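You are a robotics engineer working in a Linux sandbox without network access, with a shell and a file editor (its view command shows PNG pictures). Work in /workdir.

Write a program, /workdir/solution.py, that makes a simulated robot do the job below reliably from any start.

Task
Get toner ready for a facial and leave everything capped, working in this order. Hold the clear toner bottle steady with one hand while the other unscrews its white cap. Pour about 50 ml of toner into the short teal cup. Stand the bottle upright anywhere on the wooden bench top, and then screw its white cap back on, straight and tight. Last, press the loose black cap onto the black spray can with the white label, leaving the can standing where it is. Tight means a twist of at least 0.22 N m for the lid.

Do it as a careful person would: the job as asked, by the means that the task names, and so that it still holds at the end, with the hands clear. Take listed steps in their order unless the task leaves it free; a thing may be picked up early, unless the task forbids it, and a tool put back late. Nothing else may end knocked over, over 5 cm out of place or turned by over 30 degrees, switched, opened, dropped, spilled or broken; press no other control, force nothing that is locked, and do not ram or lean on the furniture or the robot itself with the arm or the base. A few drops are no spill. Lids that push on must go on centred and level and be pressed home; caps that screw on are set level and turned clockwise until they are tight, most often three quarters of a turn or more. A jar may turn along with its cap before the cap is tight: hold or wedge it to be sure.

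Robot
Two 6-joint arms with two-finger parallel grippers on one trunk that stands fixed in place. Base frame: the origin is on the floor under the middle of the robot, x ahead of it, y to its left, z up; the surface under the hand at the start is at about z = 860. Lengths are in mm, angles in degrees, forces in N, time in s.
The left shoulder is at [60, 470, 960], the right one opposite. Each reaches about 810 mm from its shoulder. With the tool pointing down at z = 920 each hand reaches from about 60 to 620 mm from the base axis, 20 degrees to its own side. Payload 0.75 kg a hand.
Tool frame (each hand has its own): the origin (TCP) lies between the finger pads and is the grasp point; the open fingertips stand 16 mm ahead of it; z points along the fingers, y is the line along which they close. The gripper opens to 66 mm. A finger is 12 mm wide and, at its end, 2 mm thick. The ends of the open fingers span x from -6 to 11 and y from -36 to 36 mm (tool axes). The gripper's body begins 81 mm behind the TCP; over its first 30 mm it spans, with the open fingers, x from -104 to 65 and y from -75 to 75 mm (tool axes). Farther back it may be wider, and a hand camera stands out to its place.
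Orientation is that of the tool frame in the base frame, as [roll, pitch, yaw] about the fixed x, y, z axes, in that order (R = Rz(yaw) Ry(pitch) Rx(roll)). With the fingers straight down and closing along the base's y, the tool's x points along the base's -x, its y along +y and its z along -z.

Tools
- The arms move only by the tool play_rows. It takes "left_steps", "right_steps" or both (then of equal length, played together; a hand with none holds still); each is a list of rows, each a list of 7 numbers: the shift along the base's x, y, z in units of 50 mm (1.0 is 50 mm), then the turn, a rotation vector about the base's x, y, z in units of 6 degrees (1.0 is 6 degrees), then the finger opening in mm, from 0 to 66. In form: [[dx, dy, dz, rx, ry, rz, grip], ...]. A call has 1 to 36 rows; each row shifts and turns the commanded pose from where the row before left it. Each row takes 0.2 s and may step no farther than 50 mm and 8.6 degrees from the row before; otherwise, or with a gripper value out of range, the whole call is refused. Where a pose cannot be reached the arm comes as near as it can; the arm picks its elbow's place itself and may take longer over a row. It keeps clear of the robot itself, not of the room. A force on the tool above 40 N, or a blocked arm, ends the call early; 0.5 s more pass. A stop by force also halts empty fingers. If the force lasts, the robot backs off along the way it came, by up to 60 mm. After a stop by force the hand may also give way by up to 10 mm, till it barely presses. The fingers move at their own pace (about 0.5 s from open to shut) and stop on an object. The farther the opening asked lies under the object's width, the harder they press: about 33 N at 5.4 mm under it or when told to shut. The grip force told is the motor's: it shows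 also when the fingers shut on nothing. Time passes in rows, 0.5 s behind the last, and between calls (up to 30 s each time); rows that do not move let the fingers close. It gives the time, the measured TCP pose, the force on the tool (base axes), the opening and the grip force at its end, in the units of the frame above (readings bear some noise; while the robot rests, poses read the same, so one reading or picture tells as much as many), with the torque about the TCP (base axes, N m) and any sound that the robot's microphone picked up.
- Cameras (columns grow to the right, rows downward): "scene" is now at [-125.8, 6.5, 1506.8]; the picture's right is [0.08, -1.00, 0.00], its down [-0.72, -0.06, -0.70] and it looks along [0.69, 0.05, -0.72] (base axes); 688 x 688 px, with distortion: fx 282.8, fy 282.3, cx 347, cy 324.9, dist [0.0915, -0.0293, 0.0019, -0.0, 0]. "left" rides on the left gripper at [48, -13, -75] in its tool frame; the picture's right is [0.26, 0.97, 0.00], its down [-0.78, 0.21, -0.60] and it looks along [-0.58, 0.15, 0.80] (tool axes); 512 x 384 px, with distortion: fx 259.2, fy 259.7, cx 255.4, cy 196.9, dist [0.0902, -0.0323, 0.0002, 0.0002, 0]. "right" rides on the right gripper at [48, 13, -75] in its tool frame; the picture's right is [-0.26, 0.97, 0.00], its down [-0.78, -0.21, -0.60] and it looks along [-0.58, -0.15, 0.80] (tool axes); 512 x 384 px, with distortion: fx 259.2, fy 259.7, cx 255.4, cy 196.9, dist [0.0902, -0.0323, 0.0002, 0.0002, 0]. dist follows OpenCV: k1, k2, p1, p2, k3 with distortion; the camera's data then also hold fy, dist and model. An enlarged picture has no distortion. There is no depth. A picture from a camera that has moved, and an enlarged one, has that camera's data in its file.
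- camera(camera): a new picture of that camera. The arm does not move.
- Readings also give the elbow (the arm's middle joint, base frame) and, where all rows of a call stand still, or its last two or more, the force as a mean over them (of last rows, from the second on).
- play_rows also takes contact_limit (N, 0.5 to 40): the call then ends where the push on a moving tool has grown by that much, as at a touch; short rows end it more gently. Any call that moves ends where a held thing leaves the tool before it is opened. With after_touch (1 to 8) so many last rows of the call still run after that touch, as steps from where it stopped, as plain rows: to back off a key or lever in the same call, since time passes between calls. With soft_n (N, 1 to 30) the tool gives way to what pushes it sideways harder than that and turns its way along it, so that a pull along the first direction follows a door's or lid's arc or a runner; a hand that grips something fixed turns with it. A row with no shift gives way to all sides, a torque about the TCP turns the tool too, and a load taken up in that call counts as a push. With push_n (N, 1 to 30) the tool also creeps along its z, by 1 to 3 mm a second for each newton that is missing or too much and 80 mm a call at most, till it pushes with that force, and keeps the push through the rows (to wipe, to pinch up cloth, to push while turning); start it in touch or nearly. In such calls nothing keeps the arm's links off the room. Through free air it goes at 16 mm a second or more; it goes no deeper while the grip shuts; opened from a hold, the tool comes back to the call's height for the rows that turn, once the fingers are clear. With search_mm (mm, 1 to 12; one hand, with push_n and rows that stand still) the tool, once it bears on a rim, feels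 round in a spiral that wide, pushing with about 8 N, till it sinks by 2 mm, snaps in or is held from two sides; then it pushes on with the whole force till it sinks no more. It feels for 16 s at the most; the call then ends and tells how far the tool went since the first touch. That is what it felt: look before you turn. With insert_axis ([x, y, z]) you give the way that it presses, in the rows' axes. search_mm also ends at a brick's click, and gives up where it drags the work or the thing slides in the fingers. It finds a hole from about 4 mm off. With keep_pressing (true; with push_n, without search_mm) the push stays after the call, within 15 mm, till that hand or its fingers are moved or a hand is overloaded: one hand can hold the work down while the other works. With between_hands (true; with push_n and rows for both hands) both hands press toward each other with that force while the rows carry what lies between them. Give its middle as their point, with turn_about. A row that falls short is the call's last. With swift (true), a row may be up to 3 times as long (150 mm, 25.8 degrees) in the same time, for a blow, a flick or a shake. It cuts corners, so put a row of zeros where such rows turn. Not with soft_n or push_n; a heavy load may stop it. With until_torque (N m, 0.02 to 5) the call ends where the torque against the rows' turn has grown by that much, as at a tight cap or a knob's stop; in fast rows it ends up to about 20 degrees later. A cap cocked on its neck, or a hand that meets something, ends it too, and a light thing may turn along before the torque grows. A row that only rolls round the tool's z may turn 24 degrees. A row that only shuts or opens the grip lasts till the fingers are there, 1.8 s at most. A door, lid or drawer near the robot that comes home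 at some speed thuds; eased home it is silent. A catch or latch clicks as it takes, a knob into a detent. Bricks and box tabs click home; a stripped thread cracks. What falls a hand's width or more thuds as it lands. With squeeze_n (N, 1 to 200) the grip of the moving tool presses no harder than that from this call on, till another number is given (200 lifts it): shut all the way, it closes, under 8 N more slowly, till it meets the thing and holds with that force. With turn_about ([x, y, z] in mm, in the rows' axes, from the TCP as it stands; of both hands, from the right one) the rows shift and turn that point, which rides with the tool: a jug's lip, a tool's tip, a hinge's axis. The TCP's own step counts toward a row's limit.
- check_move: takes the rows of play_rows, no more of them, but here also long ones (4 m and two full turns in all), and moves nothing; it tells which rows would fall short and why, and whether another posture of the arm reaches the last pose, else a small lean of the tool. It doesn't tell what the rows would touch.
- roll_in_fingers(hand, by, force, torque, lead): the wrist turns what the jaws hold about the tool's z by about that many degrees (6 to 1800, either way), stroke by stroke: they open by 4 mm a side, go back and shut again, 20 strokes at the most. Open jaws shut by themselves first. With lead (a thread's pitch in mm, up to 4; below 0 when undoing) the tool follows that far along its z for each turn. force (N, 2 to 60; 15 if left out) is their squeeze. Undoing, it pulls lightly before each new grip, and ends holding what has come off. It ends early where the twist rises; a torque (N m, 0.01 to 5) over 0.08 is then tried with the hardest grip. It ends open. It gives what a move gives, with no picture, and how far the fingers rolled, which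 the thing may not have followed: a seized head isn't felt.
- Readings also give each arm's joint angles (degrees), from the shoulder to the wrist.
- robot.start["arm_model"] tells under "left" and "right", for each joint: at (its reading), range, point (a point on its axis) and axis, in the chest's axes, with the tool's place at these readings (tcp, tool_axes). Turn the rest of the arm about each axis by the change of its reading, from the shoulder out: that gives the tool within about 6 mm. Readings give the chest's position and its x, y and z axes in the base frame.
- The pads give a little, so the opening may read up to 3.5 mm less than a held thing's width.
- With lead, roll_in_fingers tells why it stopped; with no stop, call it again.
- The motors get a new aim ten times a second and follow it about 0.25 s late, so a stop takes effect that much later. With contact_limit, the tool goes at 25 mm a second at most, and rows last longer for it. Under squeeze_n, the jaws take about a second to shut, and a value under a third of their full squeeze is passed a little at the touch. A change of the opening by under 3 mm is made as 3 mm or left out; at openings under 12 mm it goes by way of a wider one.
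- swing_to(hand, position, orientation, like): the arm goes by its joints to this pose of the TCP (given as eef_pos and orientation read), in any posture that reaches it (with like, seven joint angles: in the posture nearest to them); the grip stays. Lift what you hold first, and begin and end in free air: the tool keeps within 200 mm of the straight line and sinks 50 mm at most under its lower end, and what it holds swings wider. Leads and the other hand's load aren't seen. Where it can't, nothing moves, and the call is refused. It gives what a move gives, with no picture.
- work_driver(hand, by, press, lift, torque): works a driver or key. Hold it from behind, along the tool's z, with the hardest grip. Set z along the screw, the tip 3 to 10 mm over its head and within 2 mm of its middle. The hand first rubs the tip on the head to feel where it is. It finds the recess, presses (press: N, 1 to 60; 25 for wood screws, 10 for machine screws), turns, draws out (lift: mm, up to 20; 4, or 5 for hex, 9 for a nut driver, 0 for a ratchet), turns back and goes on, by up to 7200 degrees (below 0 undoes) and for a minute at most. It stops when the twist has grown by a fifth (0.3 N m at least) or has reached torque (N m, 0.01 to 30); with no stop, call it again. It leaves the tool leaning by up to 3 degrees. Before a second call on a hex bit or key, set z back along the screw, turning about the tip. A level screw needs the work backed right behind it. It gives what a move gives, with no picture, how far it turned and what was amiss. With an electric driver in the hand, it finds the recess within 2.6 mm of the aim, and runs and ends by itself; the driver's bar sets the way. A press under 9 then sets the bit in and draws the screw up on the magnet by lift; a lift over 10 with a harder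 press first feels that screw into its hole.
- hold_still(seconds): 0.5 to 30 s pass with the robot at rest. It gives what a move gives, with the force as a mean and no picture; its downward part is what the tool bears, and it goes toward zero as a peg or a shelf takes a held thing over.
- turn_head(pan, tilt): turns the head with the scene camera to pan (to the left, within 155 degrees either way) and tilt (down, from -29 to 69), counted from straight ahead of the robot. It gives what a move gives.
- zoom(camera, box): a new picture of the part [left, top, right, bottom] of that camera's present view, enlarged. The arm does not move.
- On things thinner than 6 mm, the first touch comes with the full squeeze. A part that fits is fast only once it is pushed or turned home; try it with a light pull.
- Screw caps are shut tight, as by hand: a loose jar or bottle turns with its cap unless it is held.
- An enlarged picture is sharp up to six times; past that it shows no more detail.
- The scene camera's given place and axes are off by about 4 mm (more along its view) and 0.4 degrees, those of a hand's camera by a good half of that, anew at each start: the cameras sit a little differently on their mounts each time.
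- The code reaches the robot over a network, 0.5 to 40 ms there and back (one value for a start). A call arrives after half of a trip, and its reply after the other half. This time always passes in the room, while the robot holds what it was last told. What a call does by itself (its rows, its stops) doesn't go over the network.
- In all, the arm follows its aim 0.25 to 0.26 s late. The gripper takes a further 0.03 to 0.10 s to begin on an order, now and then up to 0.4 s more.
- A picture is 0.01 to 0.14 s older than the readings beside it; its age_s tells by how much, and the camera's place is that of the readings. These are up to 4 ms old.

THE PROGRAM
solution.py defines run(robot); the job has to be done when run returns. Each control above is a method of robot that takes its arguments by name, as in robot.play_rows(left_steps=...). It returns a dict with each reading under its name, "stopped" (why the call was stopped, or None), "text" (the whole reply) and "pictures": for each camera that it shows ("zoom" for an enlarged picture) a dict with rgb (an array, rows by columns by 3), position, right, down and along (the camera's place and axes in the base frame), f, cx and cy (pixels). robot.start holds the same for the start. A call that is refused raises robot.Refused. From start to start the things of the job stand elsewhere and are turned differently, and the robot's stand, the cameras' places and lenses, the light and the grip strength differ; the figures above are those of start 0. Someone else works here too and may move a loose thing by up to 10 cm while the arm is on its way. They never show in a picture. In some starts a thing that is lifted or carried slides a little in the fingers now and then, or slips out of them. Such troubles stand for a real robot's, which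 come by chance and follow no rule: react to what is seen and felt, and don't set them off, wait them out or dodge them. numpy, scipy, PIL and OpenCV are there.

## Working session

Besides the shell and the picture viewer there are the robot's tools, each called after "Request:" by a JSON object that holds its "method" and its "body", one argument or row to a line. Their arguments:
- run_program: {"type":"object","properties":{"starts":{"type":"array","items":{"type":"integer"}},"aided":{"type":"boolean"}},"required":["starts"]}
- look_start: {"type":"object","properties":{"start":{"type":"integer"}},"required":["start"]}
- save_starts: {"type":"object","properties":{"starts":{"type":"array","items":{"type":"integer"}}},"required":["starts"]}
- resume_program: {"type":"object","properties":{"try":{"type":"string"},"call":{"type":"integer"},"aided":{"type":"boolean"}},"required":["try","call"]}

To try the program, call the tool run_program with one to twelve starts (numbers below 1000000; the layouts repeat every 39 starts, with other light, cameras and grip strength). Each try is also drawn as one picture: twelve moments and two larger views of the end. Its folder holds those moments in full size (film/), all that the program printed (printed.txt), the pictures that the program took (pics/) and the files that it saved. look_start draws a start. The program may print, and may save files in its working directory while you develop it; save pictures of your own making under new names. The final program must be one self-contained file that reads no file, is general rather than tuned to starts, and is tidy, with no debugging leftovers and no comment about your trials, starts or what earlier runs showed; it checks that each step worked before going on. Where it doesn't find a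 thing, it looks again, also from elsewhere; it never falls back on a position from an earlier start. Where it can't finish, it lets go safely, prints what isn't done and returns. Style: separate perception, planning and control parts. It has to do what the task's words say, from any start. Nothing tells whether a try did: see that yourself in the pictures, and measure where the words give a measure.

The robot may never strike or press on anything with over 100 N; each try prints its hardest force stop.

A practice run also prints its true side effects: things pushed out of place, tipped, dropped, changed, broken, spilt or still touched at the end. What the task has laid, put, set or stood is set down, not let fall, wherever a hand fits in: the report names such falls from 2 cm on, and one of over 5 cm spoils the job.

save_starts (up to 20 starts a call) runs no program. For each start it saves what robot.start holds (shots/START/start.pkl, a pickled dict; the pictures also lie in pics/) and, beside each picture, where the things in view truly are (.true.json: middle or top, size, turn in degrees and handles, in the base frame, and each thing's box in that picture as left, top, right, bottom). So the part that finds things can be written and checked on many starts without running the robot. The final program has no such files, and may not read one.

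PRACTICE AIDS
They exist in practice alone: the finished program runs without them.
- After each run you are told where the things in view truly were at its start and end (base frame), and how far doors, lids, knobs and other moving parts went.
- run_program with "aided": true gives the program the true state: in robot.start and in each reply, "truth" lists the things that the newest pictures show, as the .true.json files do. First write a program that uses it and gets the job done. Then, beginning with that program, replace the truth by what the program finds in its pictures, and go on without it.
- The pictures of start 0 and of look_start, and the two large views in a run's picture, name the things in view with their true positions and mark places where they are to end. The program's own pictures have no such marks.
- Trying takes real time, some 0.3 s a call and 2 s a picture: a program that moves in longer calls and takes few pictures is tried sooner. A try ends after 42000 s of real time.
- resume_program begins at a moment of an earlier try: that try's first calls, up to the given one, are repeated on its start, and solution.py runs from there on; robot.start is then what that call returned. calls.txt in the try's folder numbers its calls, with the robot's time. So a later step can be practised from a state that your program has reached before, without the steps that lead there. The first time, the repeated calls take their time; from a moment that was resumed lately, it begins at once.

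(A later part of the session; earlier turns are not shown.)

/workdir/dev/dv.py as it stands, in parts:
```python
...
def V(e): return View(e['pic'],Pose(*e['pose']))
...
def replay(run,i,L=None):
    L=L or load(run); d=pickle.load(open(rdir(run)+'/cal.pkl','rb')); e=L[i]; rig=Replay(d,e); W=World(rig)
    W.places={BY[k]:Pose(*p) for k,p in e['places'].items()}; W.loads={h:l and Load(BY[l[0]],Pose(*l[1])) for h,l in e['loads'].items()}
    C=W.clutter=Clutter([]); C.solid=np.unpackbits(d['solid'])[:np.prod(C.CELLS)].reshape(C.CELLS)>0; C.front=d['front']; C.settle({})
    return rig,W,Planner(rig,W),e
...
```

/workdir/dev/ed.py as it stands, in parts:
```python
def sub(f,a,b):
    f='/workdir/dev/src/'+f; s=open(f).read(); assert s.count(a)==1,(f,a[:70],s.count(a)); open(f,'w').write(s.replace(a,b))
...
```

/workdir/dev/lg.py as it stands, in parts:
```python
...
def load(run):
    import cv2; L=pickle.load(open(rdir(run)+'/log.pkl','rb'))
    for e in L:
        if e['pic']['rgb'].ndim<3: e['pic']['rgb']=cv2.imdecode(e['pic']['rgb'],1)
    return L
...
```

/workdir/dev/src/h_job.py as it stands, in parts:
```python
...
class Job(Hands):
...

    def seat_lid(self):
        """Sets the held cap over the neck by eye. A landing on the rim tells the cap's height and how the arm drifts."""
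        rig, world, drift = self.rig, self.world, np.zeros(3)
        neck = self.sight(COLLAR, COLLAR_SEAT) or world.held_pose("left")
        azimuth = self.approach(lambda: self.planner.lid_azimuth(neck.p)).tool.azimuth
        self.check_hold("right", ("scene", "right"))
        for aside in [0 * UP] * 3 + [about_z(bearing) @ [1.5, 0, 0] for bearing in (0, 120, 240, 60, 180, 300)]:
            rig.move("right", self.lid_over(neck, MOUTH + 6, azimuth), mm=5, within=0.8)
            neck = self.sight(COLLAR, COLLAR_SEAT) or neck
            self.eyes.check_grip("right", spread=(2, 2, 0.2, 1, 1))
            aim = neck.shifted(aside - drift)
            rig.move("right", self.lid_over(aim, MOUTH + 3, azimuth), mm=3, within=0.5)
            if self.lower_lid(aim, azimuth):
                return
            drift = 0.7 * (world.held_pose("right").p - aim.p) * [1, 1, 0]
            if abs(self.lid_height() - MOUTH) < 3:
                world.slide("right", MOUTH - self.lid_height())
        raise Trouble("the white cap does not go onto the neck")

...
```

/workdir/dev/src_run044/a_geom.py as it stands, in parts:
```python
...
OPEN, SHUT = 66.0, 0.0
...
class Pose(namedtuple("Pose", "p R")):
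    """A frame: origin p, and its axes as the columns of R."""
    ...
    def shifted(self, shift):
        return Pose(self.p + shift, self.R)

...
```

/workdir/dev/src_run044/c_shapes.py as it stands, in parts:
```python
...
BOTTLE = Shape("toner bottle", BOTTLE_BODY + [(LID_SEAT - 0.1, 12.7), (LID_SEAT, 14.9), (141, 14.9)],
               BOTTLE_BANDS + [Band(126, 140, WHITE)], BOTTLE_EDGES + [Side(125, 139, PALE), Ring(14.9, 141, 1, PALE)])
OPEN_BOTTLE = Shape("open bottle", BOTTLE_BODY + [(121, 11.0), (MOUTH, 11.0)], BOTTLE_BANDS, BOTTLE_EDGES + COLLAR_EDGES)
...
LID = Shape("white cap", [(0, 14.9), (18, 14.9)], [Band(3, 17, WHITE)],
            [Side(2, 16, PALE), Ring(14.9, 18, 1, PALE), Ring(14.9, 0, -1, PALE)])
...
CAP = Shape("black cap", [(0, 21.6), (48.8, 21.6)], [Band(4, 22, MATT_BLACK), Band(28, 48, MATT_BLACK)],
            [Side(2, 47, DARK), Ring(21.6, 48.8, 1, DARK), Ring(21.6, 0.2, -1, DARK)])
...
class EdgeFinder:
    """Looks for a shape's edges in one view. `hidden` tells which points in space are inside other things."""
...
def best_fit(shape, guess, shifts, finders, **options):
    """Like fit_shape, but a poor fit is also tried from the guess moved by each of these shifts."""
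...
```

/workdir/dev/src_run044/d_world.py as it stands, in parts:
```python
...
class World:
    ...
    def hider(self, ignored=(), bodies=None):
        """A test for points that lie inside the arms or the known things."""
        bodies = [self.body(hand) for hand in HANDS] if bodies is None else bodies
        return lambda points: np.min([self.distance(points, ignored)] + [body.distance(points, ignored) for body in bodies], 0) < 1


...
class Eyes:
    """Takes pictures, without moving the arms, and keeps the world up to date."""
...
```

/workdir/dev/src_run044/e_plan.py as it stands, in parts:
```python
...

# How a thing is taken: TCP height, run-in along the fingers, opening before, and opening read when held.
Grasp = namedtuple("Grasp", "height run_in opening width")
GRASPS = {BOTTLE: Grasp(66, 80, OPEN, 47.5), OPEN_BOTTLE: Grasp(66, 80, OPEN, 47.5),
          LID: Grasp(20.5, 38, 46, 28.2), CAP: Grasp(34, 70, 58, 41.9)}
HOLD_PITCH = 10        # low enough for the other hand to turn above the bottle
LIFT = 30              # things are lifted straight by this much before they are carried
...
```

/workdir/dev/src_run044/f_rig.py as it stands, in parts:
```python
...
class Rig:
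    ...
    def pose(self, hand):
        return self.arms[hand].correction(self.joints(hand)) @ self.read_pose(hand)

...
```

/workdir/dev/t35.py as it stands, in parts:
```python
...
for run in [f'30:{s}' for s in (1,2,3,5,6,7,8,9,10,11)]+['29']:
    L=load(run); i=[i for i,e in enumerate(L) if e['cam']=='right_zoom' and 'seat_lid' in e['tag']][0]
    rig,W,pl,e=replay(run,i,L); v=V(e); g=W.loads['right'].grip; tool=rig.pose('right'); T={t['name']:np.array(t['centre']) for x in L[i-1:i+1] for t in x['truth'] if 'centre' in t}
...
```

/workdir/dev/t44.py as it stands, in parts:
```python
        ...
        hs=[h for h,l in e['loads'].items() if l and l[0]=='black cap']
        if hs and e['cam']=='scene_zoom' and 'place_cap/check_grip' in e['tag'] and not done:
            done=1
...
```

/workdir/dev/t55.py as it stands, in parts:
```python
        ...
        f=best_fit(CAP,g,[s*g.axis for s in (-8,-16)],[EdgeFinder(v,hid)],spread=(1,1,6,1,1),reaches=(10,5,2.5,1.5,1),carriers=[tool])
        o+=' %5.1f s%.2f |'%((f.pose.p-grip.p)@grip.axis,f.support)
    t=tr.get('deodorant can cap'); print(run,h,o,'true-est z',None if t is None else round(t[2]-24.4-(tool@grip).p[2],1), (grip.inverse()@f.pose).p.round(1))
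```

View /workdir/dev/v.png

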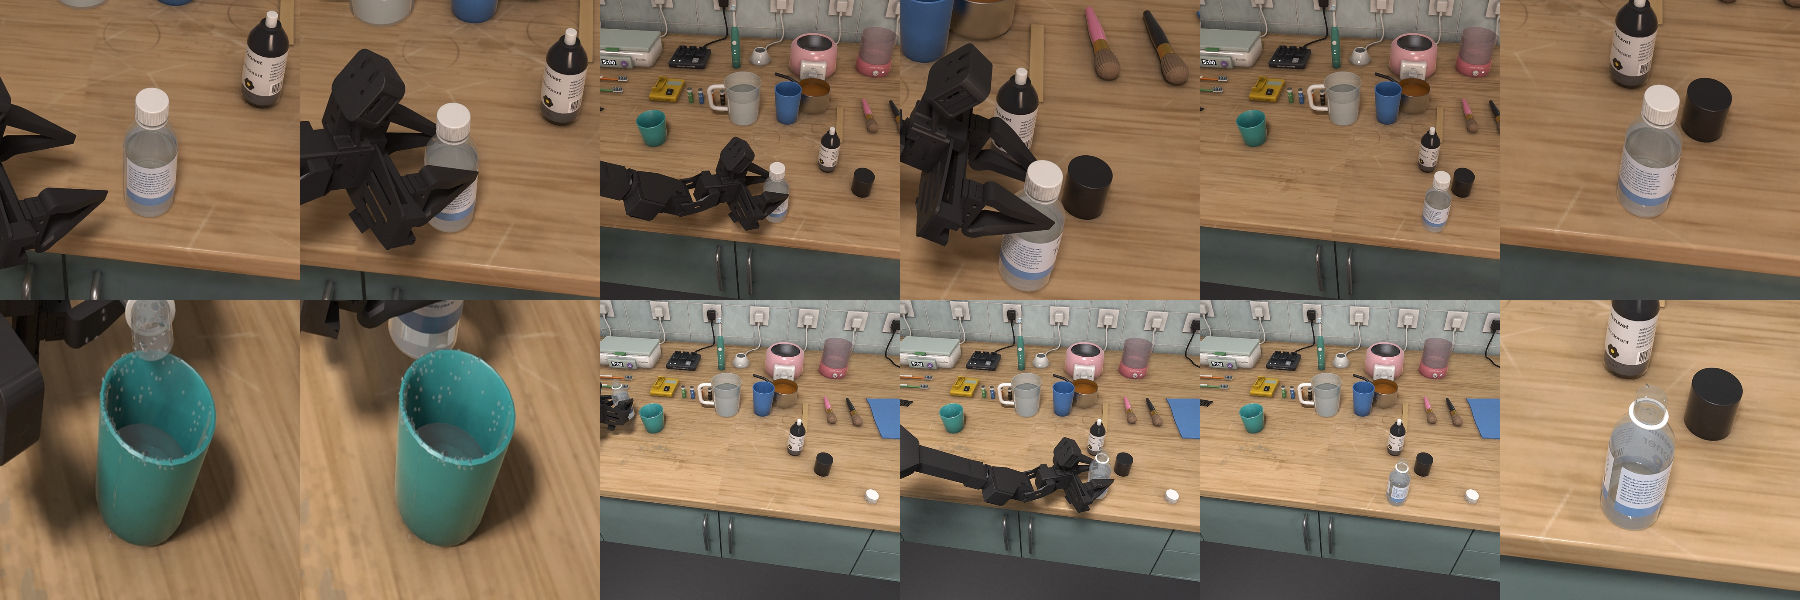

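```bash
cd /workdir/dev; cat > t65.py <<'EOF'
import pickle,numpy as np,glob,sys,re
np.set_printoptions(suppress=True,precision=1,linewidth=200)
for d in sorted(sum([glob.glob(f'/workdir/runs/{int(r):03d}_*') for r in sys.argv[1:]],[])):
    try: L=pickle.load(open(d+'/log.pkl','rb'))
    except Exception: continue
    out={}
    for e in L:
        for h,l in e['loads'].items():
            if l:
                p,R=l[1]; hgt=-(p@R[:,2]); tr=[t for t in (e['truth'] or []) if t['name']=={'toner bottle':'toner bottle','open bottle':'toner bottle','white cap':'lid','black cap':'deodorant can cap'}[l[0]]]
                out.setdefault(l[0],[]).append((e['w'][h],hgt))
    print(d.split('/')[-1][:14].ljust(14),' | '.join('%s w%.1f-%.1f h%.0f-%.0f'%(k[:5],*[f(np.array(v)[:,i]) for i in (0,1) for f in (np.min,np.max)]) for k,v in out.items()))
EOF
python3 t65.py 41 42 43 44 45 | cut -c1-150
```

```text
041_start10    toner w47.6-47.6 h64-66 | open  w46.5-47.6 h64-69 | white w28.3-28.5 h19-22 | black w42.0-42.0 h36-36
041_start13    toner w46.5-47.2 h67-69 | open  w46.2-46.5 h65-70 | white w28.0-28.3 h20-22 | black w42.0-42.0 h34-34
041_start14    toner w46.4-46.7 h65-65 | open  w46.4-47.4 h64-72 | white w28.5-28.5 h20-21
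041_start15    toner w46.1-47.5 h65-67 | open  w46.1-46.4 h65-67 | white w28.4-28.4 h19-20 | black w41.8-41.8 h32-34
041_start16    toner w47.6-47.6 h65-68 | open  w45.2-47.6 h64-73 | white w27.8-28.1 h18-20 | black w41.9-42.4 h34-34
041_start17    toner w46.7-47.6 h66-67 | open  w46.5-46.5 h66-72 | white w28.1-28.3 h20-22 | black w42.1-42.1 h33-33
041_start18    toner w47.7-47.7 h66-69 | open  w47.4-47.7 h65-67 | white w28.5-28.5 h20-20 | black w42.6-42.6 h34-34
041_start19    toner w47.6-47.6 h66-67 | open  w47.3-47.6 h65-69 | white w28.1-28.3 h20-23 | black w42.5-42.5 h34-34
041_start20    toner w47.2-47.5 h66-69 | open  w46.2-47.5 h65-72 | white w27.9-28.3 h20-21 | black w41.9-41.9 h38-38
041_start21    toner w46.6-47.4 h66-68 | open  w46.0-48.1 h66-70 | white w28.2-28.2 h20-21
041_start22    toner w46.2-47.6 h64-70 | open  w45.1-48.4 h64-70 | white w28.3-28.3 h20-30
041_start23    toner w46.6-47.0 h68-70 | open  w45.6-46.8 h65-74 | white w28.3-28.6 h20-22 | black w42.7-42.7 h32-32
042_start14    toner w47.4-47.7 h64-67 | open  w46.1-46.7 h63-67 | white w28.2-28.5 h17-20 | black w41.9-41.9 h35-35
042_start19    toner w47.5-47.6 h65-75 | open  w46.2-46.8 h65-76 | white w28.1-28.4 h20-22 | black w42.5-42.5 h33-33
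042_start21    toner w46.3-48.0 h66-70 | open  w44.5-47.4 h63-71 | white w27.8-28.4 h18-20 | black w42.5-42.5 h33-33
042_start22    toner w47.6-47.6 h66-68 | open  w46.2-47.6 h66-70 | white w28.0-28.3 h20-21 | black w42.6-42.6 h34-34
042_start23    toner w47.3-47.3 h67-68 | open  w44.9-47.5 h66-72 | white w28.3-29.3 h19-20 | black w42.0-43.9 h35-35
042_start24    toner w46.8-46.8 h67-70 | open  w45.2-46.4 h68-73 | white w28.1-28.5 h19-23 | black w42.1-42.1 h32-32
042_start25    toner w47.0-47.2 h66-68 | open  w46.5-47.0 h65-69 | white w28.0-28.0 h18-20 | black w42.0-42.0 h35-35
042_start26    toner w46.5-47.7 h64-66 | open  w44.1-46.5 h66-76 | white w27.9-28.5 h19-21 | black w42.9-42.9 h33-33
042_start27    toner w46.6-47.4 h66-67 | open  w45.9-46.2 h65-70 | white w27.8-28.5 h20-22 | black w42.5-42.5 h34-34
042_start28    toner w46.5-47.6 h65-67 | open  w46.3-46.5 h65-68 | white w28.3-28.3 h20-22 | black w42.9-42.9 h34-34
042_start29    toner w46.5-47.6 h65-66 | open  w44.4-46.5 h65-71 | white w28.0-28.0 h19-21 | black w42.0-42.7 h33-33
042_start30    toner w46.5-46.8 h66-69 | open  w46.2-46.5 h68-73 | white w28.2-28.5 h20-25 | black w42.6-42.6 h36-36
043_start23    toner w47.5-47.5 h67-68 | open  w46.3-47.5 h67-72 | white w28.1-29.0 h20-21 | black w42.7-42.7 h35-36
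043_start24    toner w46.8-47.6 h66-68 | open  w45.6-46.4 h66-76 | white w28.1-28.9 h18-21 | black w42.1-42.1 h36-36
043_start26    toner w47.7-47.7 h66-67 | open  w45.6-47.7 h67-73 | white w28.3-28.5 h18-22 | black w42.9-42.9 h35-37
043_start31    toner w46.5-47.1 h68-70 | open  w46.1-46.5 h67-74 | white w27.9-28.0 h19-21 | black w42.6-42.7 h35-35
043_start32    toner w47.2-47.3 h66-67 | open  w46.4-47.5 h66-69 | white w27.9-28.1 h18-20 | black w42.1-42.1 h36-36
043_start33    toner w47.6-47.6 h65-68 | open  w47.6-47.6 h66-68 | white w28.2-28.2 h19-21 | black w42.5-42.5 h33-34
043_start34    toner w46.6-47.7 h66-68 | open  w46.6-46.6 h67-70 | white w28.5-28.5 h20-23 | black w42.9-42.9 h34-34
043_start35    toner w46.4-47.7 h66-69 | open  w44.2-47.4 h64-67 | white w27.8-28.5 h20-22 | black w41.9-42.2 h34-34
043_start36    toner w47.1-47.7 h64-66 | open  w46.4-47.1 h63-67 | white w28.6-28.6 h20-27 | black w42.7-42.7 h34-34
043_start37    toner w46.4-47.0 h67-68 | open  w46.1-46.7 h65-73 | white w28.5-28.5 h20-21 | black w42.2-42.2 h32-32
043_start38    toner w46.7-47.4 h67-67 | open  w46.4-46.7 h67-68 | white w28.5-28.5 h18-20 | black w42.2-42.2 h32-32
043_start6     toner w46.7-46.7 h67-70 | open  w45.4-46.7 h69-70 | white w28.2-28.2 h20-21 | black w41.8-41.9 h35-36
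044_start1014  toner w46.5-47.5 h66-68 | open  w46.2-46.9 h64-68 | white w28.1-28.1 h19-22 | black w42.2-42.2 h32-32
044_start1015  toner w41.2-47.9 h65-88 | open  w46.4-46.8 h65-68 | white w27.9-27.9 h18-21 | black w42.4-42.4 h33-35
044_start1016  toner w46.8-47.5 h67-69 | open  w46.1-46.8 h67-90 | white w27.8-28.1 h18-21 | black w42.7-42.7 h31-31
044_start1017  toner w46.5-47.6 h64-69 | open  w46.2-47.2 h64-73 | white w28.0-28.3 h20-22 | black w42.0-42.0 h33-33
044_start1018  toner w47.2-47.6 h65-81 | open  w46.8-47.4 h65-67 | white w27.8-28.2 h18-20 | black w42.4-42.4 h33-34
044_start1019  toner w46.4-46.8 h66-67 | open  w46.3-46.5 h65-67 | white w28.1-28.2 h19-22 | black w42.6-42.6 h32-35
044_start1021  toner w46.7-48.2 h66-94 | open  w45.8-46.7 h65-68 | white w27.8-28.1 h19-22 | black w42.2-42.2 h35-37
044_start1022  toner w46.4-46.4 h68-70 | open  w46.1-46.4 h65-72 | white w27.8-27.8 h17-20 | black w42.0-42.0 h35-36
044_start1023  toner w46.5-47.1 h65-69 | open  w46.2-47.4 h66-97 | white w27.9-28.2 h20-20 | black w42.5-42.5 h33-33
044_start1024  toner w46.6-47.6 h66-69 | open  w46.4-46.8 h65-70 | white w28.4-28.6 h20-22 | black w42.8-42.8 h35-36
044_start1025  toner w47.6-47.6 h67-67 | open  w46.2-47.6 h66-69 | white w28.0-28.3 h20-22 | black w42.0-42.7 h35-36
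044_start1026  toner w45.8-47.7 h66-72 | open  w45.4-47.0 h71-74 | white w28.5-28.5 h20-23 | black w42.6-42.6 h32-33
045_start1     toner w46.5-47.6 h65-66 | open  w43.9-47.5 h65-67 | white w28.3-28.3 h20-24 | black w42.1-42.9 h36-39
045_start11    toner w46.7-46.7 h68-70 | open  w46.2-46.7 h66-70 | white w28.3-28.7 h20-26 | black w42.2-42.2 h35-35
045_start16    toner w46.5-46.8 h66-67 | open  w46.3-47.1 h67-68 | white w28.1-28.3 h19-20 | black w41.9-42.6 h34-35
045_start3     toner w46.6-47.6 h67-67 | open  w44.6-46.6 h67-99 | white w27.8-27.8 h18-20 | black w41.9-41.9 h35-44
045_start5     
045_start8     toner w46.6-46.6 h66-68 | open  w46.2-46.4 h65-71 | white w27.8-28.0 h19-20 | black w42.1-42.1 h34-34
```

```bash
cd /workdir/dev; for r in 044_start1015 044_start1016 044_start1018 044_start1021 044_start1023 045_start3; do echo == $r; grep "check_grip(left\|close(left\|set_down(left\|run_toner\|recap()" ../runs/$r/dbg.txt | sed 's/  */ /g' | cut -c1-130; done
```

```text
== 044_start1015
 L36 close(left,toner bottle) -> None left [343.3 41.9 66. ] F[-5.4 6.2 2.2] w47.5 ff32.8 
 L37 check_grip(left,(scene)) -> None grip[82.4 -0. 31.5] tilt0.2 mid[343. 40.8 71.9] trueNone 
 [83 L37 t110] set_down(left,.)
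 L45 close(left,toner bottle) -> None left [337.9 -79.5 65. ] F[ 4.6 -7.1 -5.1] w46.9 ff33.6 
 L55 check_grip(left,(scene)) -> None grip[63.9 -0.6 11.2] tilt1.0 mid[337.2 -79.1 92.1] trueNone 
 L65 check_grip(left,(scene,right)) -> None grip[64.2 -1. 11.9] tilt0.1 mid[498.9 465. 88.1] trueNone 
 L66 check_grip(left,(scene,right)) -> None grip[66. -0.6 11. ] tilt35.8 mid[512.6 429.7 115.8] trueNone 
 [178 L66 t244] run_toner(pour az18 side1 h[160, 151, 167, 138, 123, 99, 92, 92] q[ 14. 11. 140. 43. -58. -21.],58)
 [280 L116 t303] recap()
 [280 L116 t303] set_down(left,.)
 L119 check_grip(left,(scene)) -> None grip[63.5 -1.5 9.7] tilt1.6 mid[336. -77.3 101.5] trueNone 
 L127 close(left,open bottle) -> None left [337.6 -81.7 67.8] F[-1.5 4.4 -0.5] w46.5 ff32.6 
== 044_start1016
 L36 close(left,toner bottle) -> None left [336.9 114.5 67.6] F[-6.3 5.2 6.3] w47.5 ff33.1 
 L37 check_grip(left,(scene)) -> None grip[64.8 0.4 24. ] tilt0.5 mid[337. 114.5 95.5] trueNone 
 [82 L37 t109] set_down(left,.)
 L40 check_grip(left,(scene)) -> None grip[66.2 0.4 25.3] tilt0.2 mid[288.7 -60.7 95.5] trueNone 
 L48 close(left,toner bottle) -> None left [284.9 -59.3 67.1] F[ 3.9 -7.8 -3.9] w46.8 ff32.9 
 L58 check_grip(left,(scene)) -> None grip[88.5 1.2 16.6] tilt1.0 mid[284.7 -60.8 72.9] trueNone 
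 L68 check_grip(left,(scene,right)) -> None grip[87.9 -0. 19.8] tilt1.5 mid[414.7 520.9 88.6] trueNone 
 L69 check_grip(left,(scene,right)) -> None grip[88.3 -0.5 19.4] tilt34.6 mid[408.7 482.8 104.2] trueNone 
 [183 L69 t237] run_toner(pour az-7 side1 h[160, 151, 155, 141, 126, 120, 112, 104] q[-25. -7. 155. -42. -53. 19.],58)
 [295 L124 t300] recap()
 [295 L124 t300] set_down(left,.)
 L127 check_grip(left,(scene)) -> None grip[89.4 -0.7 19.7] tilt0.6 mid[289.5 -77.9 95.6] trueNone 
 L135 close(left,open bottle) -> None left [289. -80.7 67.2] F[-4.8 13.5 4.4] w46.6 ff32.5 
== 044_start1018
 L36 close(left,toner bottle) -> None left [481.9 148.5 65. ] F[ 3.8 -5.4 0.5] w47.2 ff32.9 
 L37 check_grip(left,(scene)) -> None grip[79.4 0.2 15. ] tilt1.3 mid[481. 148.6 80.9] trueNone 
 [85 L37 t110] set_down(left,.)
 L40 check_grip(left,(scene)) -> None grip[81.2 0.4 15.1] tilt1.0 mid[317.8 -77.9 95.3] trueNone 
 L48 close(left,toner bottle) -> None left [318.1 -80. 66.2] F[-3.7 11. 4. ] w47.6 ff32.4 
 L57 check_grip(left,(scene)) -> None grip[66.2 -0.2 9.4] tilt1.7 mid[318.5 -78.2 93.4] trueNone 
 L68 check_grip(left,(scene,right)) -> None grip[64.9 -0.6 13.4] tilt1.2 mid[494.9 347.2 90.4] trueNone 
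 L70 check_grip(left,(scene,right)) -> None grip[65.6 -1.2 13.6] tilt34.4 mid[474.7 313.7 114.8] trueNone 
 [163 L70 t211] run_toner(pour az-28 side1 h[160, 151, 167, 138, 123, 99, 92, 92] q[ 4. 11. 140. -23. -53. 9.],58)
 [278 L127 t271] recap()
 [278 L127 t271] set_down(left,.)
 L130 check_grip(left,(scene)) -> None grip[68.6 -1.6 16.1] tilt0.6 mid[ 297.8 -159.4 94.5] trueNone 
 L138 close(left,open bottle) -> None left [ 293.9 -155.7 64.6] F[ 1.7 -1.2 0.4] w46.8 ff32.9 
== 044_start1021
 L36 close(left,toner bottle) -> None left [293.5 41.7 66.8] F[-2.2 2.1 0. ] w46.9 ff32.9 
 L37 check_grip(left,(scene)) -> None grip[87.7 -0.3 34. ] tilt1.6 mid[292.8 41.8 68.7] trueNone 
 [90 L37 t113] set_down(left,.)
 L39 check_grip(left,(scene)) -> None grip[87.7 -0.3 34. ] tilt0.3 mid[316.4 -58.5 93.7] trueNone 
 L47 close(left,toner bottle) -> None left [314.1 -60.4 66. ] F[-6. 13.6 3.6] w46.7 ff32.3 
 L56 check_grip(left,(scene)) -> None grip[66. -0.3 12. ] tilt0.6 mid[313.6 -60.9 90. ] trueNone 
 L66 check_grip(left,(scene,right)) -> None grip[66.9 0.5 10.4] tilt0.5 mid[421.6 494. 89.5] trueNone 
 L68 check_grip(left,(scene,right)) -> None grip[67. 0.6 9.6] tilt35.0 mid[416.8 454.3 115. ] trueNone 
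 [187 L68 t240] run_toner(pour az-12 side1 h[160, 151, 167, 140, 126, 98, 92, 92] q[-21. 1. 156. -37. -60. 16.],58)
 [297 L122 t302] recap()
 [297 L122 t302] set_down(left,.)
 L125 check_grip(left,(scene)) -> None grip[66.5 -0.6 9.8] tilt0.9 mid[317. -58.3 97.6] trueNone 
 L133 close(left,open bottle) -> None left [315.4 -59.1 65. ] F[ 3.7 -6.9 -0.1] w46.7 ff32.7 
== 044_start1023
 L36 close(left,toner bottle) -> None left [405.8 -2.4 65.2] F[-7. 8.4 5. ] w46.5 ff33.5 
 L37 check_grip(left,(scene)) -> None grip[65.2 -0.4 11.5] tilt0.8 mid[405.5 -2.5 92.1] trueNone 
 [83 L37 t110] set_down(left,.)
 L40 check_grip(left,(scene)) -> None grip[65.7 -0.5 11.8] tilt0.2 mid[365. -78.1 97.8] trueNone 
 L48 close(left,toner bottle) -> None left [362.9 -79.3 69. ] F[ 0.9 -2.5 -3.3] w47.1 ff32.0 
 L58 check_grip(left,(scene)) -> None grip[67.1 -0. 12.2] tilt0.9 mid[362.2 -80.7 93. ] trueNone 
 L68 check_grip(left,(scene,right)) -> None grip[93.5 -1.3 25.6] tilt5.7 mid[595.7 489.1 68.5] trueNone 
 L68 check_grip(left,(scene,right)) -> None grip[93.5 -1.3 25.6] tilt34.7 mid[597.9 448.8 104.7] trueNone 
 [163 L68 t215] run_toner(pour az12 side1 h[160, 151, 155, 137, 124, 116, 116, 108] q[ 4. 20. 123. 22. -42. -14.],58)
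 [237 L104 t261] recap()
 [237 L104 t261] set_down(left,.)
 L107 check_grip(left,(scene)) -> None grip[91.8 -1. 25.2] tilt1.6 mid[344.4 -59.5 101.3] trueNone 
 L115 close(left,open bottle) -> None left [346.3 -59.5 65.7] F[ 2.5 -2.1 -0.3] w46.2 ff32.7 
== 045_start3
 L39 close(left,toner bottle) -> None left [381.5 18.2 67.3] F[-7.2 8.3 2.8] w47.6 ff32.8 
 L40 check_grip(left,(scene)) -> None grip[66.3 -0.2 11.6] tilt0.3 mid[380.7 18.8 94.9] true[381. 18. 95.] 
 [85 L40 t107] set_down(left,.)
 L43 check_grip(left,(scene)) -> None grip[66.9 -0.5 11.5] tilt0.1 mid[308.9 -59.8 97.6] true[309. -61. 98.] 
 L51 close(left,toner bottle) -> None left [308.5 -61.2 67.3] F[ 0. -3. 0.1] w47.2 ff33.3 
 L60 check_grip(left,(scene)) -> None grip[68. -0.7 10. ] tilt1.0 mid[306.9 -61.2 92.7] true[307. -63. 93.] 
 L84 check_grip(left,(scene,right)) -> None grip[96. -3. 11.4] tilt2.3 mid[541.4 512.5 67.5] true[539. 512. 70.] 
 L85 check_grip(left,(scene,right)) -> None grip[97.3 -3.4 17.3] tilt35.0 mid[543.6 472.4 99.8] true[538. 469. 103.] 
 [191 L85 t238] run_toner(pour az3 side1 h[160, 151, 155, 141, 123, 120, 116, 104] q[ -7. 14. 135. -1. -49. 3.],58)
 [301 L139 t300] recap()
 [301 L139 t300] set_down(left,.)
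 L142 check_grip(left,(scene)) -> None grip[97.7 -1.7 9.4] tilt0.9 mid[305. -51.7 98.5] true[304. -52. 101.] 
 L150 close(left,open bottle) -> None left [310.2 -57.5 68.5] F[-0.5 0.6 -2.2] w46.6 ff33.1 
```

```bash
cd /workdir/dev; grep -l "left the tool" ../runs/*/dbg.txt | tr '\n' ' '; echo; grep -l "has left the" ../runs/*/dbg.txt | tr '\n' ' '; echo; grep -n "!\|EXC\|check_grip\|close(" ../runs/041_start22/dbg.txt | sed 's/  */ /g' | cut -c1-170 | head -50
```

```text
../runs/013_start0/dbg.txt ../runs/030_start2/dbg.txt ../runs/030_start3/dbg.txt ../runs/030_start5/dbg.txt ../runs/034_start10/dbg.txt ../runs/041_start22/dbg.txt ../runs/044_start1026/dbg.txt 
../runs/034_start1/dbg.txt ../runs/044_start1015/dbg.txt ../runs/045_start1/dbg.txt 
18: L36 close(left,toner bottle) -> None left [298.3 177.8 63.9] F[ 4.7 -3.1 1. ] w46.8 ff32.7 
20: L37 check_grip(left,(scene)) -> True grip[60. 0.1 22.4] tilt0.3 mid[298.4 178.3 95.9] true[301. 183. 96.] 
23: L40 check_grip(left,(scene)) -> True grip[59.6 0.6 19.5] tilt0.5 mid[288. -75.9 99.2] true[290. -74. 98.] 
32: L48 close(left,toner bottle) -> None left [289.6 -81.4 64.6] F[ 1.1 -1. 3.6] w47.6 ff33.2 
36: L51 close(right,white cap) -> None right [289.8 -78.9 144.3] F[-0.8 -0.4 1. ] w28.3 ff33.2 
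37: L51 close(right,white cap) -> None right [289.3 -79.8 146.5] F[-0.7 0.7 2.5] w28.3 ff33.0 
38: L51 close(right,white cap) -> None right [289.7 -78.7 147.2] F[-1.6 -4.4 2. ] w28.3 ff33.0 
39: ! 135 play_rows stopped in row 8 (right hand): the held thing left the tool; the commanded pose is now the measured one ['stopped in row 8 (right hand): the held thin
40: EXC unscrew Stopped('the right arm stopped: stopped in row 8 (right hand): the held thing left the tool; the commanded pose is now the measured one')
41: EXC uncap Stopped('the right arm stopped: stopped in row 8 (right hand): the held thing left the tool; the commanded pose is now the measured one')
53: L57 close(left,toner bottle) -> None left [296.3 -80. 69.6] F[ 0.3 -3.5 -1.7] w46.2 ff32.9 
57: L60 close(right,white cap) -> None right [297.6 -75.4 144.4] F[ 5.8 11. 5.5] w28.3 ff33.2 
58: L60 close(right,white cap) -> None right [298.6 -76.8 146.8] F[-6.1 -8.9 -0.4] w28.3 ff32.8 
59: L60 close(right,white cap) -> None right [297.9 -77. 146.9] F[1.4 2.6 2.4] w28.3 ff32.6 
62: L61 check_grip(right,(scene)) -> True grip[ 2.2 0.5 30.2] tilt1.2 mid[302.8 -79.2 165.8] true[294. -75. 176.] 
65: L64 check_grip(right,(scene)) -> True grip[ 4.1 0.3 20.3] tilt1.3 mid[ 308.2 -260.8 47.6] true[ 307. -260. 48.] 
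70: L67 check_grip(left,(scene)) -> True grip[67.6 -0.2 6.7] tilt2.2 mid[294.6 -77.2 94.8] true[296. -75. 94.] 
77: EXC measure Trouble('the cup is no longer under the bottle')
78: EXC pour Trouble('the cup is no longer under the bottle')
82: L76 check_grip(left,(scene)) -> True grip[72.1 1. 7.6] tilt3.4 mid[546.8 381.9 92.5] true[552. 384. 96.] 
90: L82 close(left,open bottle) -> None left [543.9 377.4 64.8] F[11.9 0.8 -3.1] w48.4 ff33.1 
92: L83 check_grip(left,(scene)) -> True grip[62.6 0.6 25.6] tilt0.2 mid[544.3 374.1 92. ] true[550. 377. 95.] 
96: ! 243 play_rows stopped in row 6 (left hand): the held thing left the tool; the commanded pose is now the measured one ['stopped in row 6 (left hand): the held thing 
97: EXC aim_pour Stopped('the left arm stopped: stopped in row 6 (left hand): the held thing left the tool; the commanded pose is now the measured one')
98: EXC pour Stopped('the left arm stopped: stopped in row 6 (left hand): the held thing left the tool; the commanded pose is now the measured one')
109: L91 close(left,open bottle) -> None left [519.1 374.6 65.7] F[ 4.7 -0.1 0.3] w47.6 ff33.0 
111: L92 check_grip(left,(scene)) -> True grip[64.5 0.7 23.9] tilt0.1 mid[518.6 372.8 92. ] true[524. 376. 95.] 
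119: EXC measure Trouble('the cup is no longer under the bottle')
120: EXC pour Trouble('the cup is no longer under the bottle')
124: L102 check_grip(left,(scene)) -> True grip[64.6 0.5 24.6] tilt0.3 mid[508.6 379.1 98. ] true[514. 382. 101.] 
132: L108 close(left,open bottle) -> None left [506.2 379.4 64.2] F[-9.4 0.1 3.3] w47.6 ff32.9 
134: L109 check_grip(left,(scene)) -> True grip[63.4 0.2 22.7] tilt0.6 mid[505.7 378.6 91.5] true[511. 382. 95.] 
141: EXC measure Trouble('the cup is no longer under the bottle')
142: EXC pour Trouble('the cup is no longer under the bottle')
146: L119 check_grip(left,(scene)) -> True grip[65.8 0.6 26.7] tilt2.5 mid[507.8 381. 95.3] true[513. 384. 98.] 
```

```bash
cd /workdir/dev; cat dv.py; sed -n 110,201p src/c_shapes.py; grep -l "check_grip\|check_slide" t*.py | tr '\n' ' '
```

```text
import glob
exec(''.join(open(f).read() for f in sorted(glob.glob('/workdir/dev/src/[a-e]_*.py'))))
from lg import *
np.set_printoptions(suppress=True,linewidth=200,precision=2)
def V(e): return View(e['pic'],Pose(*e['pose']))
def rect(v,base,axis=UP,half=45,lo=-15,hi=165,s=4):
    """picture resampled on the plane through the axis that faces the camera"""
    side=unit(np.cross(base-v.pose.p,axis)); b,a=np.meshgrid(np.arange(hi,lo,-1/s),np.arange(-half,half,1/s),indexing='ij')
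    im,ok=v.sample(base+a[...,None]*side+b[...,None]*axis); im[~ok]=0
    n=np.cross(side,axis)
    def to(P):
        d=P-v.pose.p; t=((base-v.pose.p)@n)/(d@n); H=v.pose.p+d*t[...,None]-base
        return np.stack([(H@side+half)*s,(hi-H@axis)*s],-1)
    return im,to
def rings(im,to,pose,prof,col=(255,0,0),step=6):
    a=np.radians(np.arange(0,360,step))
    for r,z in prof:
        for u,w in to(pose.apply(np.c_[r*np.cos(a),r*np.sin(a),0*a+z])):
            if 0<=u<im.shape[1]-1 and 0<=w<im.shape[0]-1: im[int(round(w)),int(round(u))]=col
def overlay(v,shape,pose,hidden=None,crop=True,size=420,im=None):
    r=EdgeFinder(v,hidden).search(shape,pose,1.5); src=v.rgb
    if r is None: return cv2.resize(src,(size,size))
    uv=v.project(pose.apply(r[0])); c=(uv.min(0)+uv.max(0))/2; h=np.ptp(uv,axis=0).max()*.6; s=size/2/h
    M=np.array([[s,0,size/2-s*c[0]],[0,s,size/2-s*c[1]]]); im=cv2.warpAffine(src,M,(size,size),flags=cv2.INTER_CUBIC)
    for p,f,w in zip(uv,r[2],r[3]):
        if w>.3: cv2.circle(im,tuple(np.round(M@[*f,1]).astype(int).tolist()),1,(0,255,0),-1)
        cv2.circle(im,tuple(np.round(M@[*p,1]).astype(int).tolist()),1,(255,0,0),-1)
    return im
exec(open('/workdir/dev/src/f_rig.py').read())
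BY={s.name:s for s in (BOTTLE,OPEN_BOTTLE,LID,CUP,CAN,CAP,CAPPED_CAN)}
class Replay(Rig):
    """rig frozen at log entry e"""
    def __init__(s,d,e):
        st=d['start']; Rig.__init__(s,type('R',(),{'start':st})); s.e=e; s.calibration.scene_error=d['scene']
        for h in HANDS: s.arms[h].error=d['err'][h]
    def joints(s,h): return s.e['q'][h] if hasattr(s,'e') else Rig.joints(s,h)
    def read_pose(s,h): return s.arms[h].correction(s.joints(h)).inverse()@Pose(*s.e['tool'][h]) if hasattr(s,'e') else Rig.read_pose(s,h)
    def width(s,h): return s.e['w'][h]
def replay(run,i,L=None):
    L=L or load(run); d=pickle.load(open(rdir(run)+'/cal.pkl','rb')); e=L[i]; rig=Replay(d,e); W=World(rig)
    W.places={BY[k]:Pose(*p) for k,p in e['places'].items()}; W.loads={h:l and Load(BY[l[0]],Pose(*l[1])) for h,l in e['loads'].items()}
    C=W.clutter=Clutter([]); C.solid=np.unpackbits(d['solid'])[:np.prod(C.CELLS)].reshape(C.CELLS)>0; C.front=d['front']; C.settle({})
    return rig,W,Planner(rig,W),e
def clutter_pic(W):
    H=(W.clutter.solid*np.arange(1,21)).max(2)[::-1,::-1]; return cv2.resize(cv2.applyColorMap((H*12).astype(np.uint8),cv2.COLORMAP_TURBO)[...,::-1],None,fx=5,fy=5,interpolation=0)

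class EdgeFinder:
    """Looks for a shape's edges in one view. `hidden` tells which points in space are inside other things."""

    def __init__(self, view, hidden=None):
        self.view, self.hidden = view, hidden
        self.log = np.log(blur(view.rgb.astype(np.float32), 1.0) + 12)

    def search(self, shape, pose, reach):
        """Edge points (shape's frame), picture normals, pixels found, weights, and pixels per mm."""
        view = self.view
        points, tangents, outward, looks = shape.outline(pose.inverse().apply(view.pose.p))
        world = pose.apply(points)
        pixels = view.project(world)
        scale = view.focal[0] / np.linalg.norm(world - view.pose.p, axis=1)
        keep = view.inside(pixels, 6)
        if self.hidden is not None:
            keep &= ~self.hidden(sight_lines(world, view.pose.p)).any(1)
        if not keep.any():
            return None
        points, tangents, outward, looks, world, pixels, scale = (
            a[keep] for a in (points, tangents, outward, looks, world, pixels, scale))
        along = unit(view.project(world + 0.1 * tangents @ pose.R.T) - pixels)
        normals = along[:, ::-1] * [1, -1]
        normals *= np.sign(((view.project(world + 0.1 * outward @ pose.R.T) - pixels) * normals).sum(1))[:, None]
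        count = int(np.ceil(max(reach * np.median(scale), 2.5) * 2))
        offsets = np.arange(-count - 3, count + 4) / 2
        strip = 0
        for aside in (-1.5, 0, 1.5):
            grid = (pixels[:, None] + aside * along[:, None] + offsets[:, None] * normals[:, None]).astype(np.float32)
            strip = strip + cv2.remap(self.log, grid[..., 0], grid[..., 1], cv2.INTER_LINEAR, borderMode=cv2.BORDER_REPLICATE)
        signal = np.einsum("nkc,nc->nk", strip / 3, looks)
        contrast = signal[:, :-6] - signal[:, 6:]
        offsets = offsets[3:-3]
        best = np.argmax(contrast * (1 - 0.4 * (offsets / offsets[-1]) ** 2), axis=1)
        peak = contrast[np.arange(len(best)), best]
        near = (np.abs(offsets - offsets[best, None]) <= 2) * np.maximum(contrast - 0.6 * peak[:, None], 0) + 1e-9
        found = pixels + normals * ((near * offsets).sum(1) / near.sum(1))[:, None]
        return points, normals, found, np.clip((peak - 0.05) / 0.12, 0, 1), scale


STANDING = (30, 30, 1e-3, 1e-3, 1e-3)
FIXED = (0.8, 0.8, 1e-3, 1e-3, 1e-3)
LOOSE = (15, 15, 15, 8, 8)


def fit_shape(shape, guess, finders, spread=STANDING, reaches=(6, 3, 1.5, 1), carriers=None):
    """The pose near `guess` at which the shape's edges fit the pictures.

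    `spread` is how far shift and tilt may be from the guess. With `carriers` (a tool pose for each
    picture) the shape rides in the hand, and the poses are in the tool's frame.
    """
    spread, pivot = np.array(spread, float), np.array([0, 0, shape.height / 2])
    carriers = carriers or [Pose(np.zeros(3), np.eye(3))] * len(finders)

    def placed(x):
        return guess @ Pose(np.zeros(3), np.eye(3)).turned(turn([x[3], x[4], 0]), pivot).shifted(x[:3])

    def misfit(x):
        return np.concatenate([((finder.view.project((carrier @ placed(x)).apply(points)) - found) * normals).sum(1) / scale
                               for finder, carrier, (points, normals, found, _, scale) in edges])

    x = np.zeros(5)
    for reach in reaches:
        edges = [(finder, carrier, finder.search(shape, carrier @ placed(x), reach)) for finder, carrier in zip(finders, carriers)]
        edges = [edge for edge in edges if edge[2] is not None]
        if not edges:
            return Fit(guess, 0.0, 0.0)
        strength = np.concatenate([edge[2][3] for edge in edges])
        noise = np.concatenate([0.6 + 1.5 / edge[2][4] for edge in edges])
        for width in (reach, reach / 2, reach / 3):
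            weight = np.sqrt(strength / (1 + (misfit(x) / (width * noise)) ** 2) ** 2) / noise
            x = least_squares(lambda x: np.r_[misfit(x) * weight, x / spread], x, x_scale=spread, max_nfev=3).x
    whole = sum(len(shape.outline((carrier @ placed(x)).inverse().apply(finder.view.pose.p))[0]) for finder, carrier, _ in edges)
    return Fit(placed(x), np.mean(strength * (np.abs(misfit(x)) < noise)), len(strength) / whole)


def best_fit(shape, guess, shifts, finders, **options):
    """Like fit_shape, but a poor fit is also tried from the guess moved by each of these shifts."""
    best = fit_shape(shape, guess, finders, **options)
    for shift in shifts:
        if best.support < 0.9:
            fit = fit_shape(shape, guess.shifted(shift), finders, **options)
            best = fit if fit.support > best.support + 0.04 else best
    return best


def in_depth(view, pose):
    """Shifts over the bench toward a camera and away from it, which a picture hardly tells apart."""
    return np.outer([-11, 11], unit((pose.p - view.pose.p) * [1, 1, 0]))


t44.py t49.py t50.py 
```

```bash
cd /workdir/dev; cat > t66.py <<'EOF'
from dv import *
import sys,time
res=[]
for d in sorted(glob.glob(f'/workdir/runs/{sys.argv[1]}_*')):
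    run=d.split('/')[-1].replace('_start',':'); L=load(run)
    for i,e in enumerate(L):
        if not e['tag'].endswith('check_grip') or e['cam']!='scene_zoom' or not e['loads']['left'] or 'seat_lid' in e['tag'] or e['loads']['right']: continue
        if i+2>=len(L): continue
        two=L[i+1]['tag'].endswith('check_grip') and L[i+1]['cam']=='right_zoom'
        nxt=L[i+1+two]
        if not nxt['loads']['left']: continue
        rig,W,P,e=replay(run,i,L); shape,grip=W.loads['left']; ref=Pose(*nxt['loads']['left'][1]); tool=rig.pose('left')
        F=[EdgeFinder(V(x),W.hider((shape,))) for x in L[i:i+1+two]]; out=[]
        for off in (0,28,45,58):
            g=ref.shifted(off*ref.axis); t=time.time()
            f=best_fit(shape,g,[s*g.axis for s in (-11,-22,-33,-44,-55)],F,spread=Eyes.SLIDE,reaches=(10,5,2.5,1.5,1),carriers=[tool]*len(F))
            out.append('%5.1f s%.2f'%((f.pose.p-ref.p)@ref.axis,f.support))
        print(run,i,e['tag'].split(':')[1][:22].ljust(22),int(two),'h%.0f'%(-ref.p@ref.axis),' | '.join(out),'%.1fs'%(time.time()-t),flush=True)
EOF
(timeout 550 python3 t66.py 044 > b0.txt 2>&1 &  timeout 550 python3 t66.py 045 > b1.txt 2>&1; wait); cat b0.txt b1.txt | awk '{bad=0; for(i=5;i<=NF;i++) if($i ~ /^-?[0-9]+\.[0-9]$/ && ($i>3 || $i<-3)) bad=1; if(bad) print}' | cut -c1-130 | head -50; cat b0.txt b1.txt | wc -l; tail -2 b1.txt
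```

```text
044:1018 36 steady_bottle/lift/che 0 h81  -0.3 s1.00 |   1.7 s1.00 |   3.6 s1.00 |   0.7 s1.00 0.5s
044:1018 68 pour/check_grip        1 h67  -0.2 s0.97 |   4.1 s0.93 |   2.4 s0.96 |   2.9 s0.96 0.7s
044:1024 69 pour/check_grip        1 h70  -0.3 s0.91 |   3.4 s0.91 |   5.4 s0.91 |   2.1 s0.91 0.7s
044:1025 68 pour/check_grip        1 h69  -0.1 s1.00 |   0.7 s1.00 |   1.2 s1.00 |   4.5 s0.91 0.6s
045:11 85 pour/check_grip        1 h70   0.0 s1.00 |   0.8 s1.00 |   3.1 s0.98 |   5.4 s0.90 0.6s
045:16 77 pour/check_grip        0 h68   0.2 s0.98 |   7.0 s0.97 |   9.9 s0.97 |  10.8 s0.96 0.3s
045:16 122 pour/check_grip        0 h68   0.2 s0.99 |   6.9 s0.98 |   9.8 s0.98 |   5.6 s0.98 0.4s
63
045:8 61 pour/lift/check_grip   0 h67   0.0 s1.00 |   0.1 s1.00 |   0.3 s1.00 |   0.4 s1.00 0.4s
045:8 83 pour/check_grip        1 h68  -0.1 s0.99 |  -0.0 s0.99 |  -0.1 s0.99 |  -0.1 s0.99 0.9s
```

```bash
cd /workdir/dev; sed -n 1,100p src/b_bench.py; grep -n "grips\|GRASPS\[.*\]\.width\|grasp\.width" src/*.py | cut -c1-160
```

```text
# ======================================================================================
# Perception: the bench top as a map, and calibration of arms and cameras against it
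# ======================================================================================

def blur(image, sigma):
    return cv2.GaussianBlur(image, (0, 0), sigma)


def square(n):
    return np.ones((n, n), np.uint8)


def log_colour(rgb, sigma=1.0):
    """Red over green, green over blue, and brightness, all as logarithms."""
    log = np.log(blur(rgb.astype(np.float32), sigma) + 6)
    return np.stack([log[..., 0] - log[..., 1], log[..., 1] - log[..., 2], log.mean(-1)], -1)


def wood_colour(colour, valid=True):
    """The log colour of the bench in this picture, or None if it shows no bench."""
    likely = valid & (np.abs(colour[..., 0] - 0.27) < 0.19) & (np.abs(colour[..., 1] - 0.4) < 0.3) & (colour[..., 2] > 3.9)
    return np.median(colour[likely], 0) if likely.sum() > 500 else None


def wood_mask(rgb, valid=True):
    colour = log_colour(rgb)
    wood = wood_colour(colour, valid)
    if wood is None:
        return np.zeros(rgb.shape[:2], bool)
    mask = valid & np.all(np.abs(colour - wood) < [0.075, 0.13, 0.75], axis=-1)
    return cv2.morphologyEx(mask.astype(np.uint8), cv2.MORPH_CLOSE, square(3)) > 0


def wood_grain(rgb, valid):
    """The grain of a flattened picture, freed of light and shade, and where there is any."""
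    mask = cv2.erode(wood_mask(rgb, valid).astype(np.uint8), square(7)).astype(np.float32)
    grey = np.log(rgb.astype(np.float32).mean(-1) + 6) * mask

    def smooth(image, sigma):
        return blur(image, sigma) / (blur(mask, sigma) + 1e-4)

    detail = (smooth(grey, 1.1) - smooth(grey, 5)) * mask
    return np.clip(detail / np.sqrt(smooth(detail ** 2, 12) + 2e-5), -2.5, 2.5), mask > 0


class GrainMap:
    """The bench's grain at 1 mm a cell, as the scene camera sees it from its given pose."""

    def __init__(self, views):
        x, y = np.meshgrid(np.arange(230, 720.0), np.arange(-480, 720.0), indexing="ij")
        self.points = np.stack([x, y, np.full_like(x, BENCH_Z)], -1)
        self.eye = views[0].given.p
        layers = [wood_grain(*view.at(view.given).sample(self.points, blur(view.rgb, 0.6))) for view in views]
        count = np.sum([mask for _, mask in layers], 0)
        self.mask = count > 0
        self.grain = (np.sum([grain for grain, _ in layers], 0) / np.maximum(count, 1)).astype(np.float32)
        self.slopes = np.dstack([self.grain, *np.gradient(self.grain)])

    def _flatten(self, view):
        rgb, valid = view.sample(self.points)
        rays = self.points - view.pose.p
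        distance = np.linalg.norm(rays, axis=-1)
        sharp = distance ** 2 < -3.5 * rays[..., 2] * view.focal[0]
        return wood_grain(rgb, valid & sharp & (rays @ view.pose.axis > 0.5 * distance))

    def _match_patches(self, view, search, twists, half=36):
        """Pairs of bench points: where the view puts a patch of grain, and where the map has it."""
        grain, mask = self._flatten(view)
        padded = np.pad(self.grain, search + half)
        cover = cv2.blur(mask.astype(np.float32), (2 * half, 2 * half), borderType=cv2.BORDER_CONSTANT)
        cells = np.argwhere(cover[::24, ::24] > 0.55) * 24
        pairs = []
        for i, j in cells[::max(1, len(cells) // 45)]:
            window = padded[i:i + 2 * (search + half), j:j + 2 * (search + half)]
            peaks = []
            for twist in twists:
                warp = cv2.getRotationMatrix2D((float(j), float(i)), twist, 1)
                warp[:, 2] += (half - j, half - i)
                patch = cv2.warpAffine(grain, warp, (2 * half, 2 * half))
                _, best, _, (column, row) = cv2.minMaxLoc(cv2.matchTemplate(window, patch, cv2.TM_CCORR))
                peaks.append((best / (patch ** 2).sum(), row - search, column - search))
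            pairs.append([self.points[i, j], self.points[i, j] + [*max(peaks)[1:], 0]])
        return np.array(pairs).reshape(-1, 2, 3)

    def _align_patches(self, view, search, twists, tolerance):
        pairs = self._match_patches(view, search, twists)
        if len(pairs) < 5:
            return None
        seen, mapped = pairs[:, 0], pairs[:, 1]
        affine, good = cv2.estimateAffine2D(seen[:, :2].copy(), mapped[:, :2].copy(), ransacReprojThreshold=tolerance)
        if affine is None:
            return None

        def misfit(x):
            hits = meet_level(view.pose.p + x[:3], (seen - view.pose.p) @ turn(x[3:]).T, BENCH_Z)
            return (hits - mapped)[:, :2] * [1, 0.4]

        good, x = good[:, 0] > 0, np.zeros(6)
        for _ in range(2):
            if good.sum() < 5:
src/e_plan.py:95:        skin = np.r_[Body.SKIN, Body.tips(GRASPS[BOTTLE].width, load)]
src/e_plan.py:291:        holder = Body(self.arms["left"], self.arms["left"].solve(hold[2].tool, hold[2].joints), GRASPS[BOTTLE].width)
src/e_plan.py:335:            verdict = self.assess("right", [tool.shifted(18 * UP), tool], GRASPS[LID].width, bend=self.bend("right"))
src/e_plan.py:338:            hidden = self.world.hider((OPEN_BOTTLE,), [holder, Body(self.arms["right"], verdict[2][-1], GRASPS[LID].width)])
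src/e_plan.py:351:            verdict = self.assess("left", [plan.tool(tilt) for tilt in Pour.TILTS], GRASPS[BOTTLE].width, load, bend, (CUP,))
src/e_plan.py:367:        others = [Body(self.arms["left"], q, GRASPS[BOTTLE].width, pour.load) for q in pour.path[::3]]
src/e_plan.py:405:            body = Body(self.arms[hand], down[2][0], grasp.width)
src/g_hands.py:144:        if not self.grips(hand, shape):
src/g_hands.py:147:    def grips(self, hand, shape):
src/g_hands.py:148:        return abs(self.rig.width(hand) - GRASPS[shape].width) < 3.5
src/g_hands.py:169:        if not self.grips(hand, shape):
src/g_hands.py:206:            if load and self.grips(hand, load.shape) and not self.steadies(hand):
src/h_job.py:136:            if self.grips("left", OPEN_BOTTLE):
```

```bash
cd /workdir/dev; cat ed.py; python3 - <<'EOF'
from ed import *
sub('e_plan','''# How a thing is taken: TCP height, run-in along the fingers, opening before, and opening read when held.
Grasp = namedtuple("Grasp", "height run_in opening width")
GRASPS = {BOTTLE: Grasp(66, 80, OPEN, 47.5), OPEN_BOTTLE: Grasp(66, 80, OPEN, 47.5),
          LID: Grasp(20.5, 38, 46, 28.2), CAP: Grasp(34, 70, 58, 41.9)}
''','''# How a thing is taken: TCP height, run-in along the fingers, opening before, opening read when held,
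# and the least opening at which it is still in the fingers (a bottle may slide down to its neck).
Grasp = namedtuple("Grasp", "height run_in opening width narrowest")
GRASPS = {BOTTLE: Grasp(66, 80, OPEN, 47.5, 17), OPEN_BOTTLE: Grasp(66, 80, OPEN, 47.5, 17),
          LID: Grasp(20.5, 38, 46, 28.2, 24), CAP: Grasp(34, 70, 58, 41.9, 30)}
''')
EOF
```

```text
def sub(f,a,b):
    f='/workdir/dev/src/'+f; s=open(f).read(); assert s.count(a)==1,(f,a[:70],s.count(a)); open(f,'w').write(s.replace(a,b))
def between(f,a,b,new):
    """replace from the start of a up to (not including) b; b=None: to the end"""
    f='/workdir/dev/src/'+f; s=open(f).read(); assert s.count(a)==1,(f,a[:70],s.count(a)); i=s.index(a); j=s.index(b,i+1) if b else len(s); open(f,'w').write(s[:i]+new+s[j:])Traceback (most recent call last):
  File "<stdin>", line 2, in <module>
  File "/workdir/dev/ed.py", line 2, in sub
    f='/workdir/dev/src/'+f; s=open(f).read(); assert s.count(a)==1,(f,a[:70],s.count(a)); open(f,'w').write(s.replace(a,b))
                               ~~~~^^^
FileNotFoundError: [Errno 2] No such file or directory: '/workdir/dev/src/e_plan'
```

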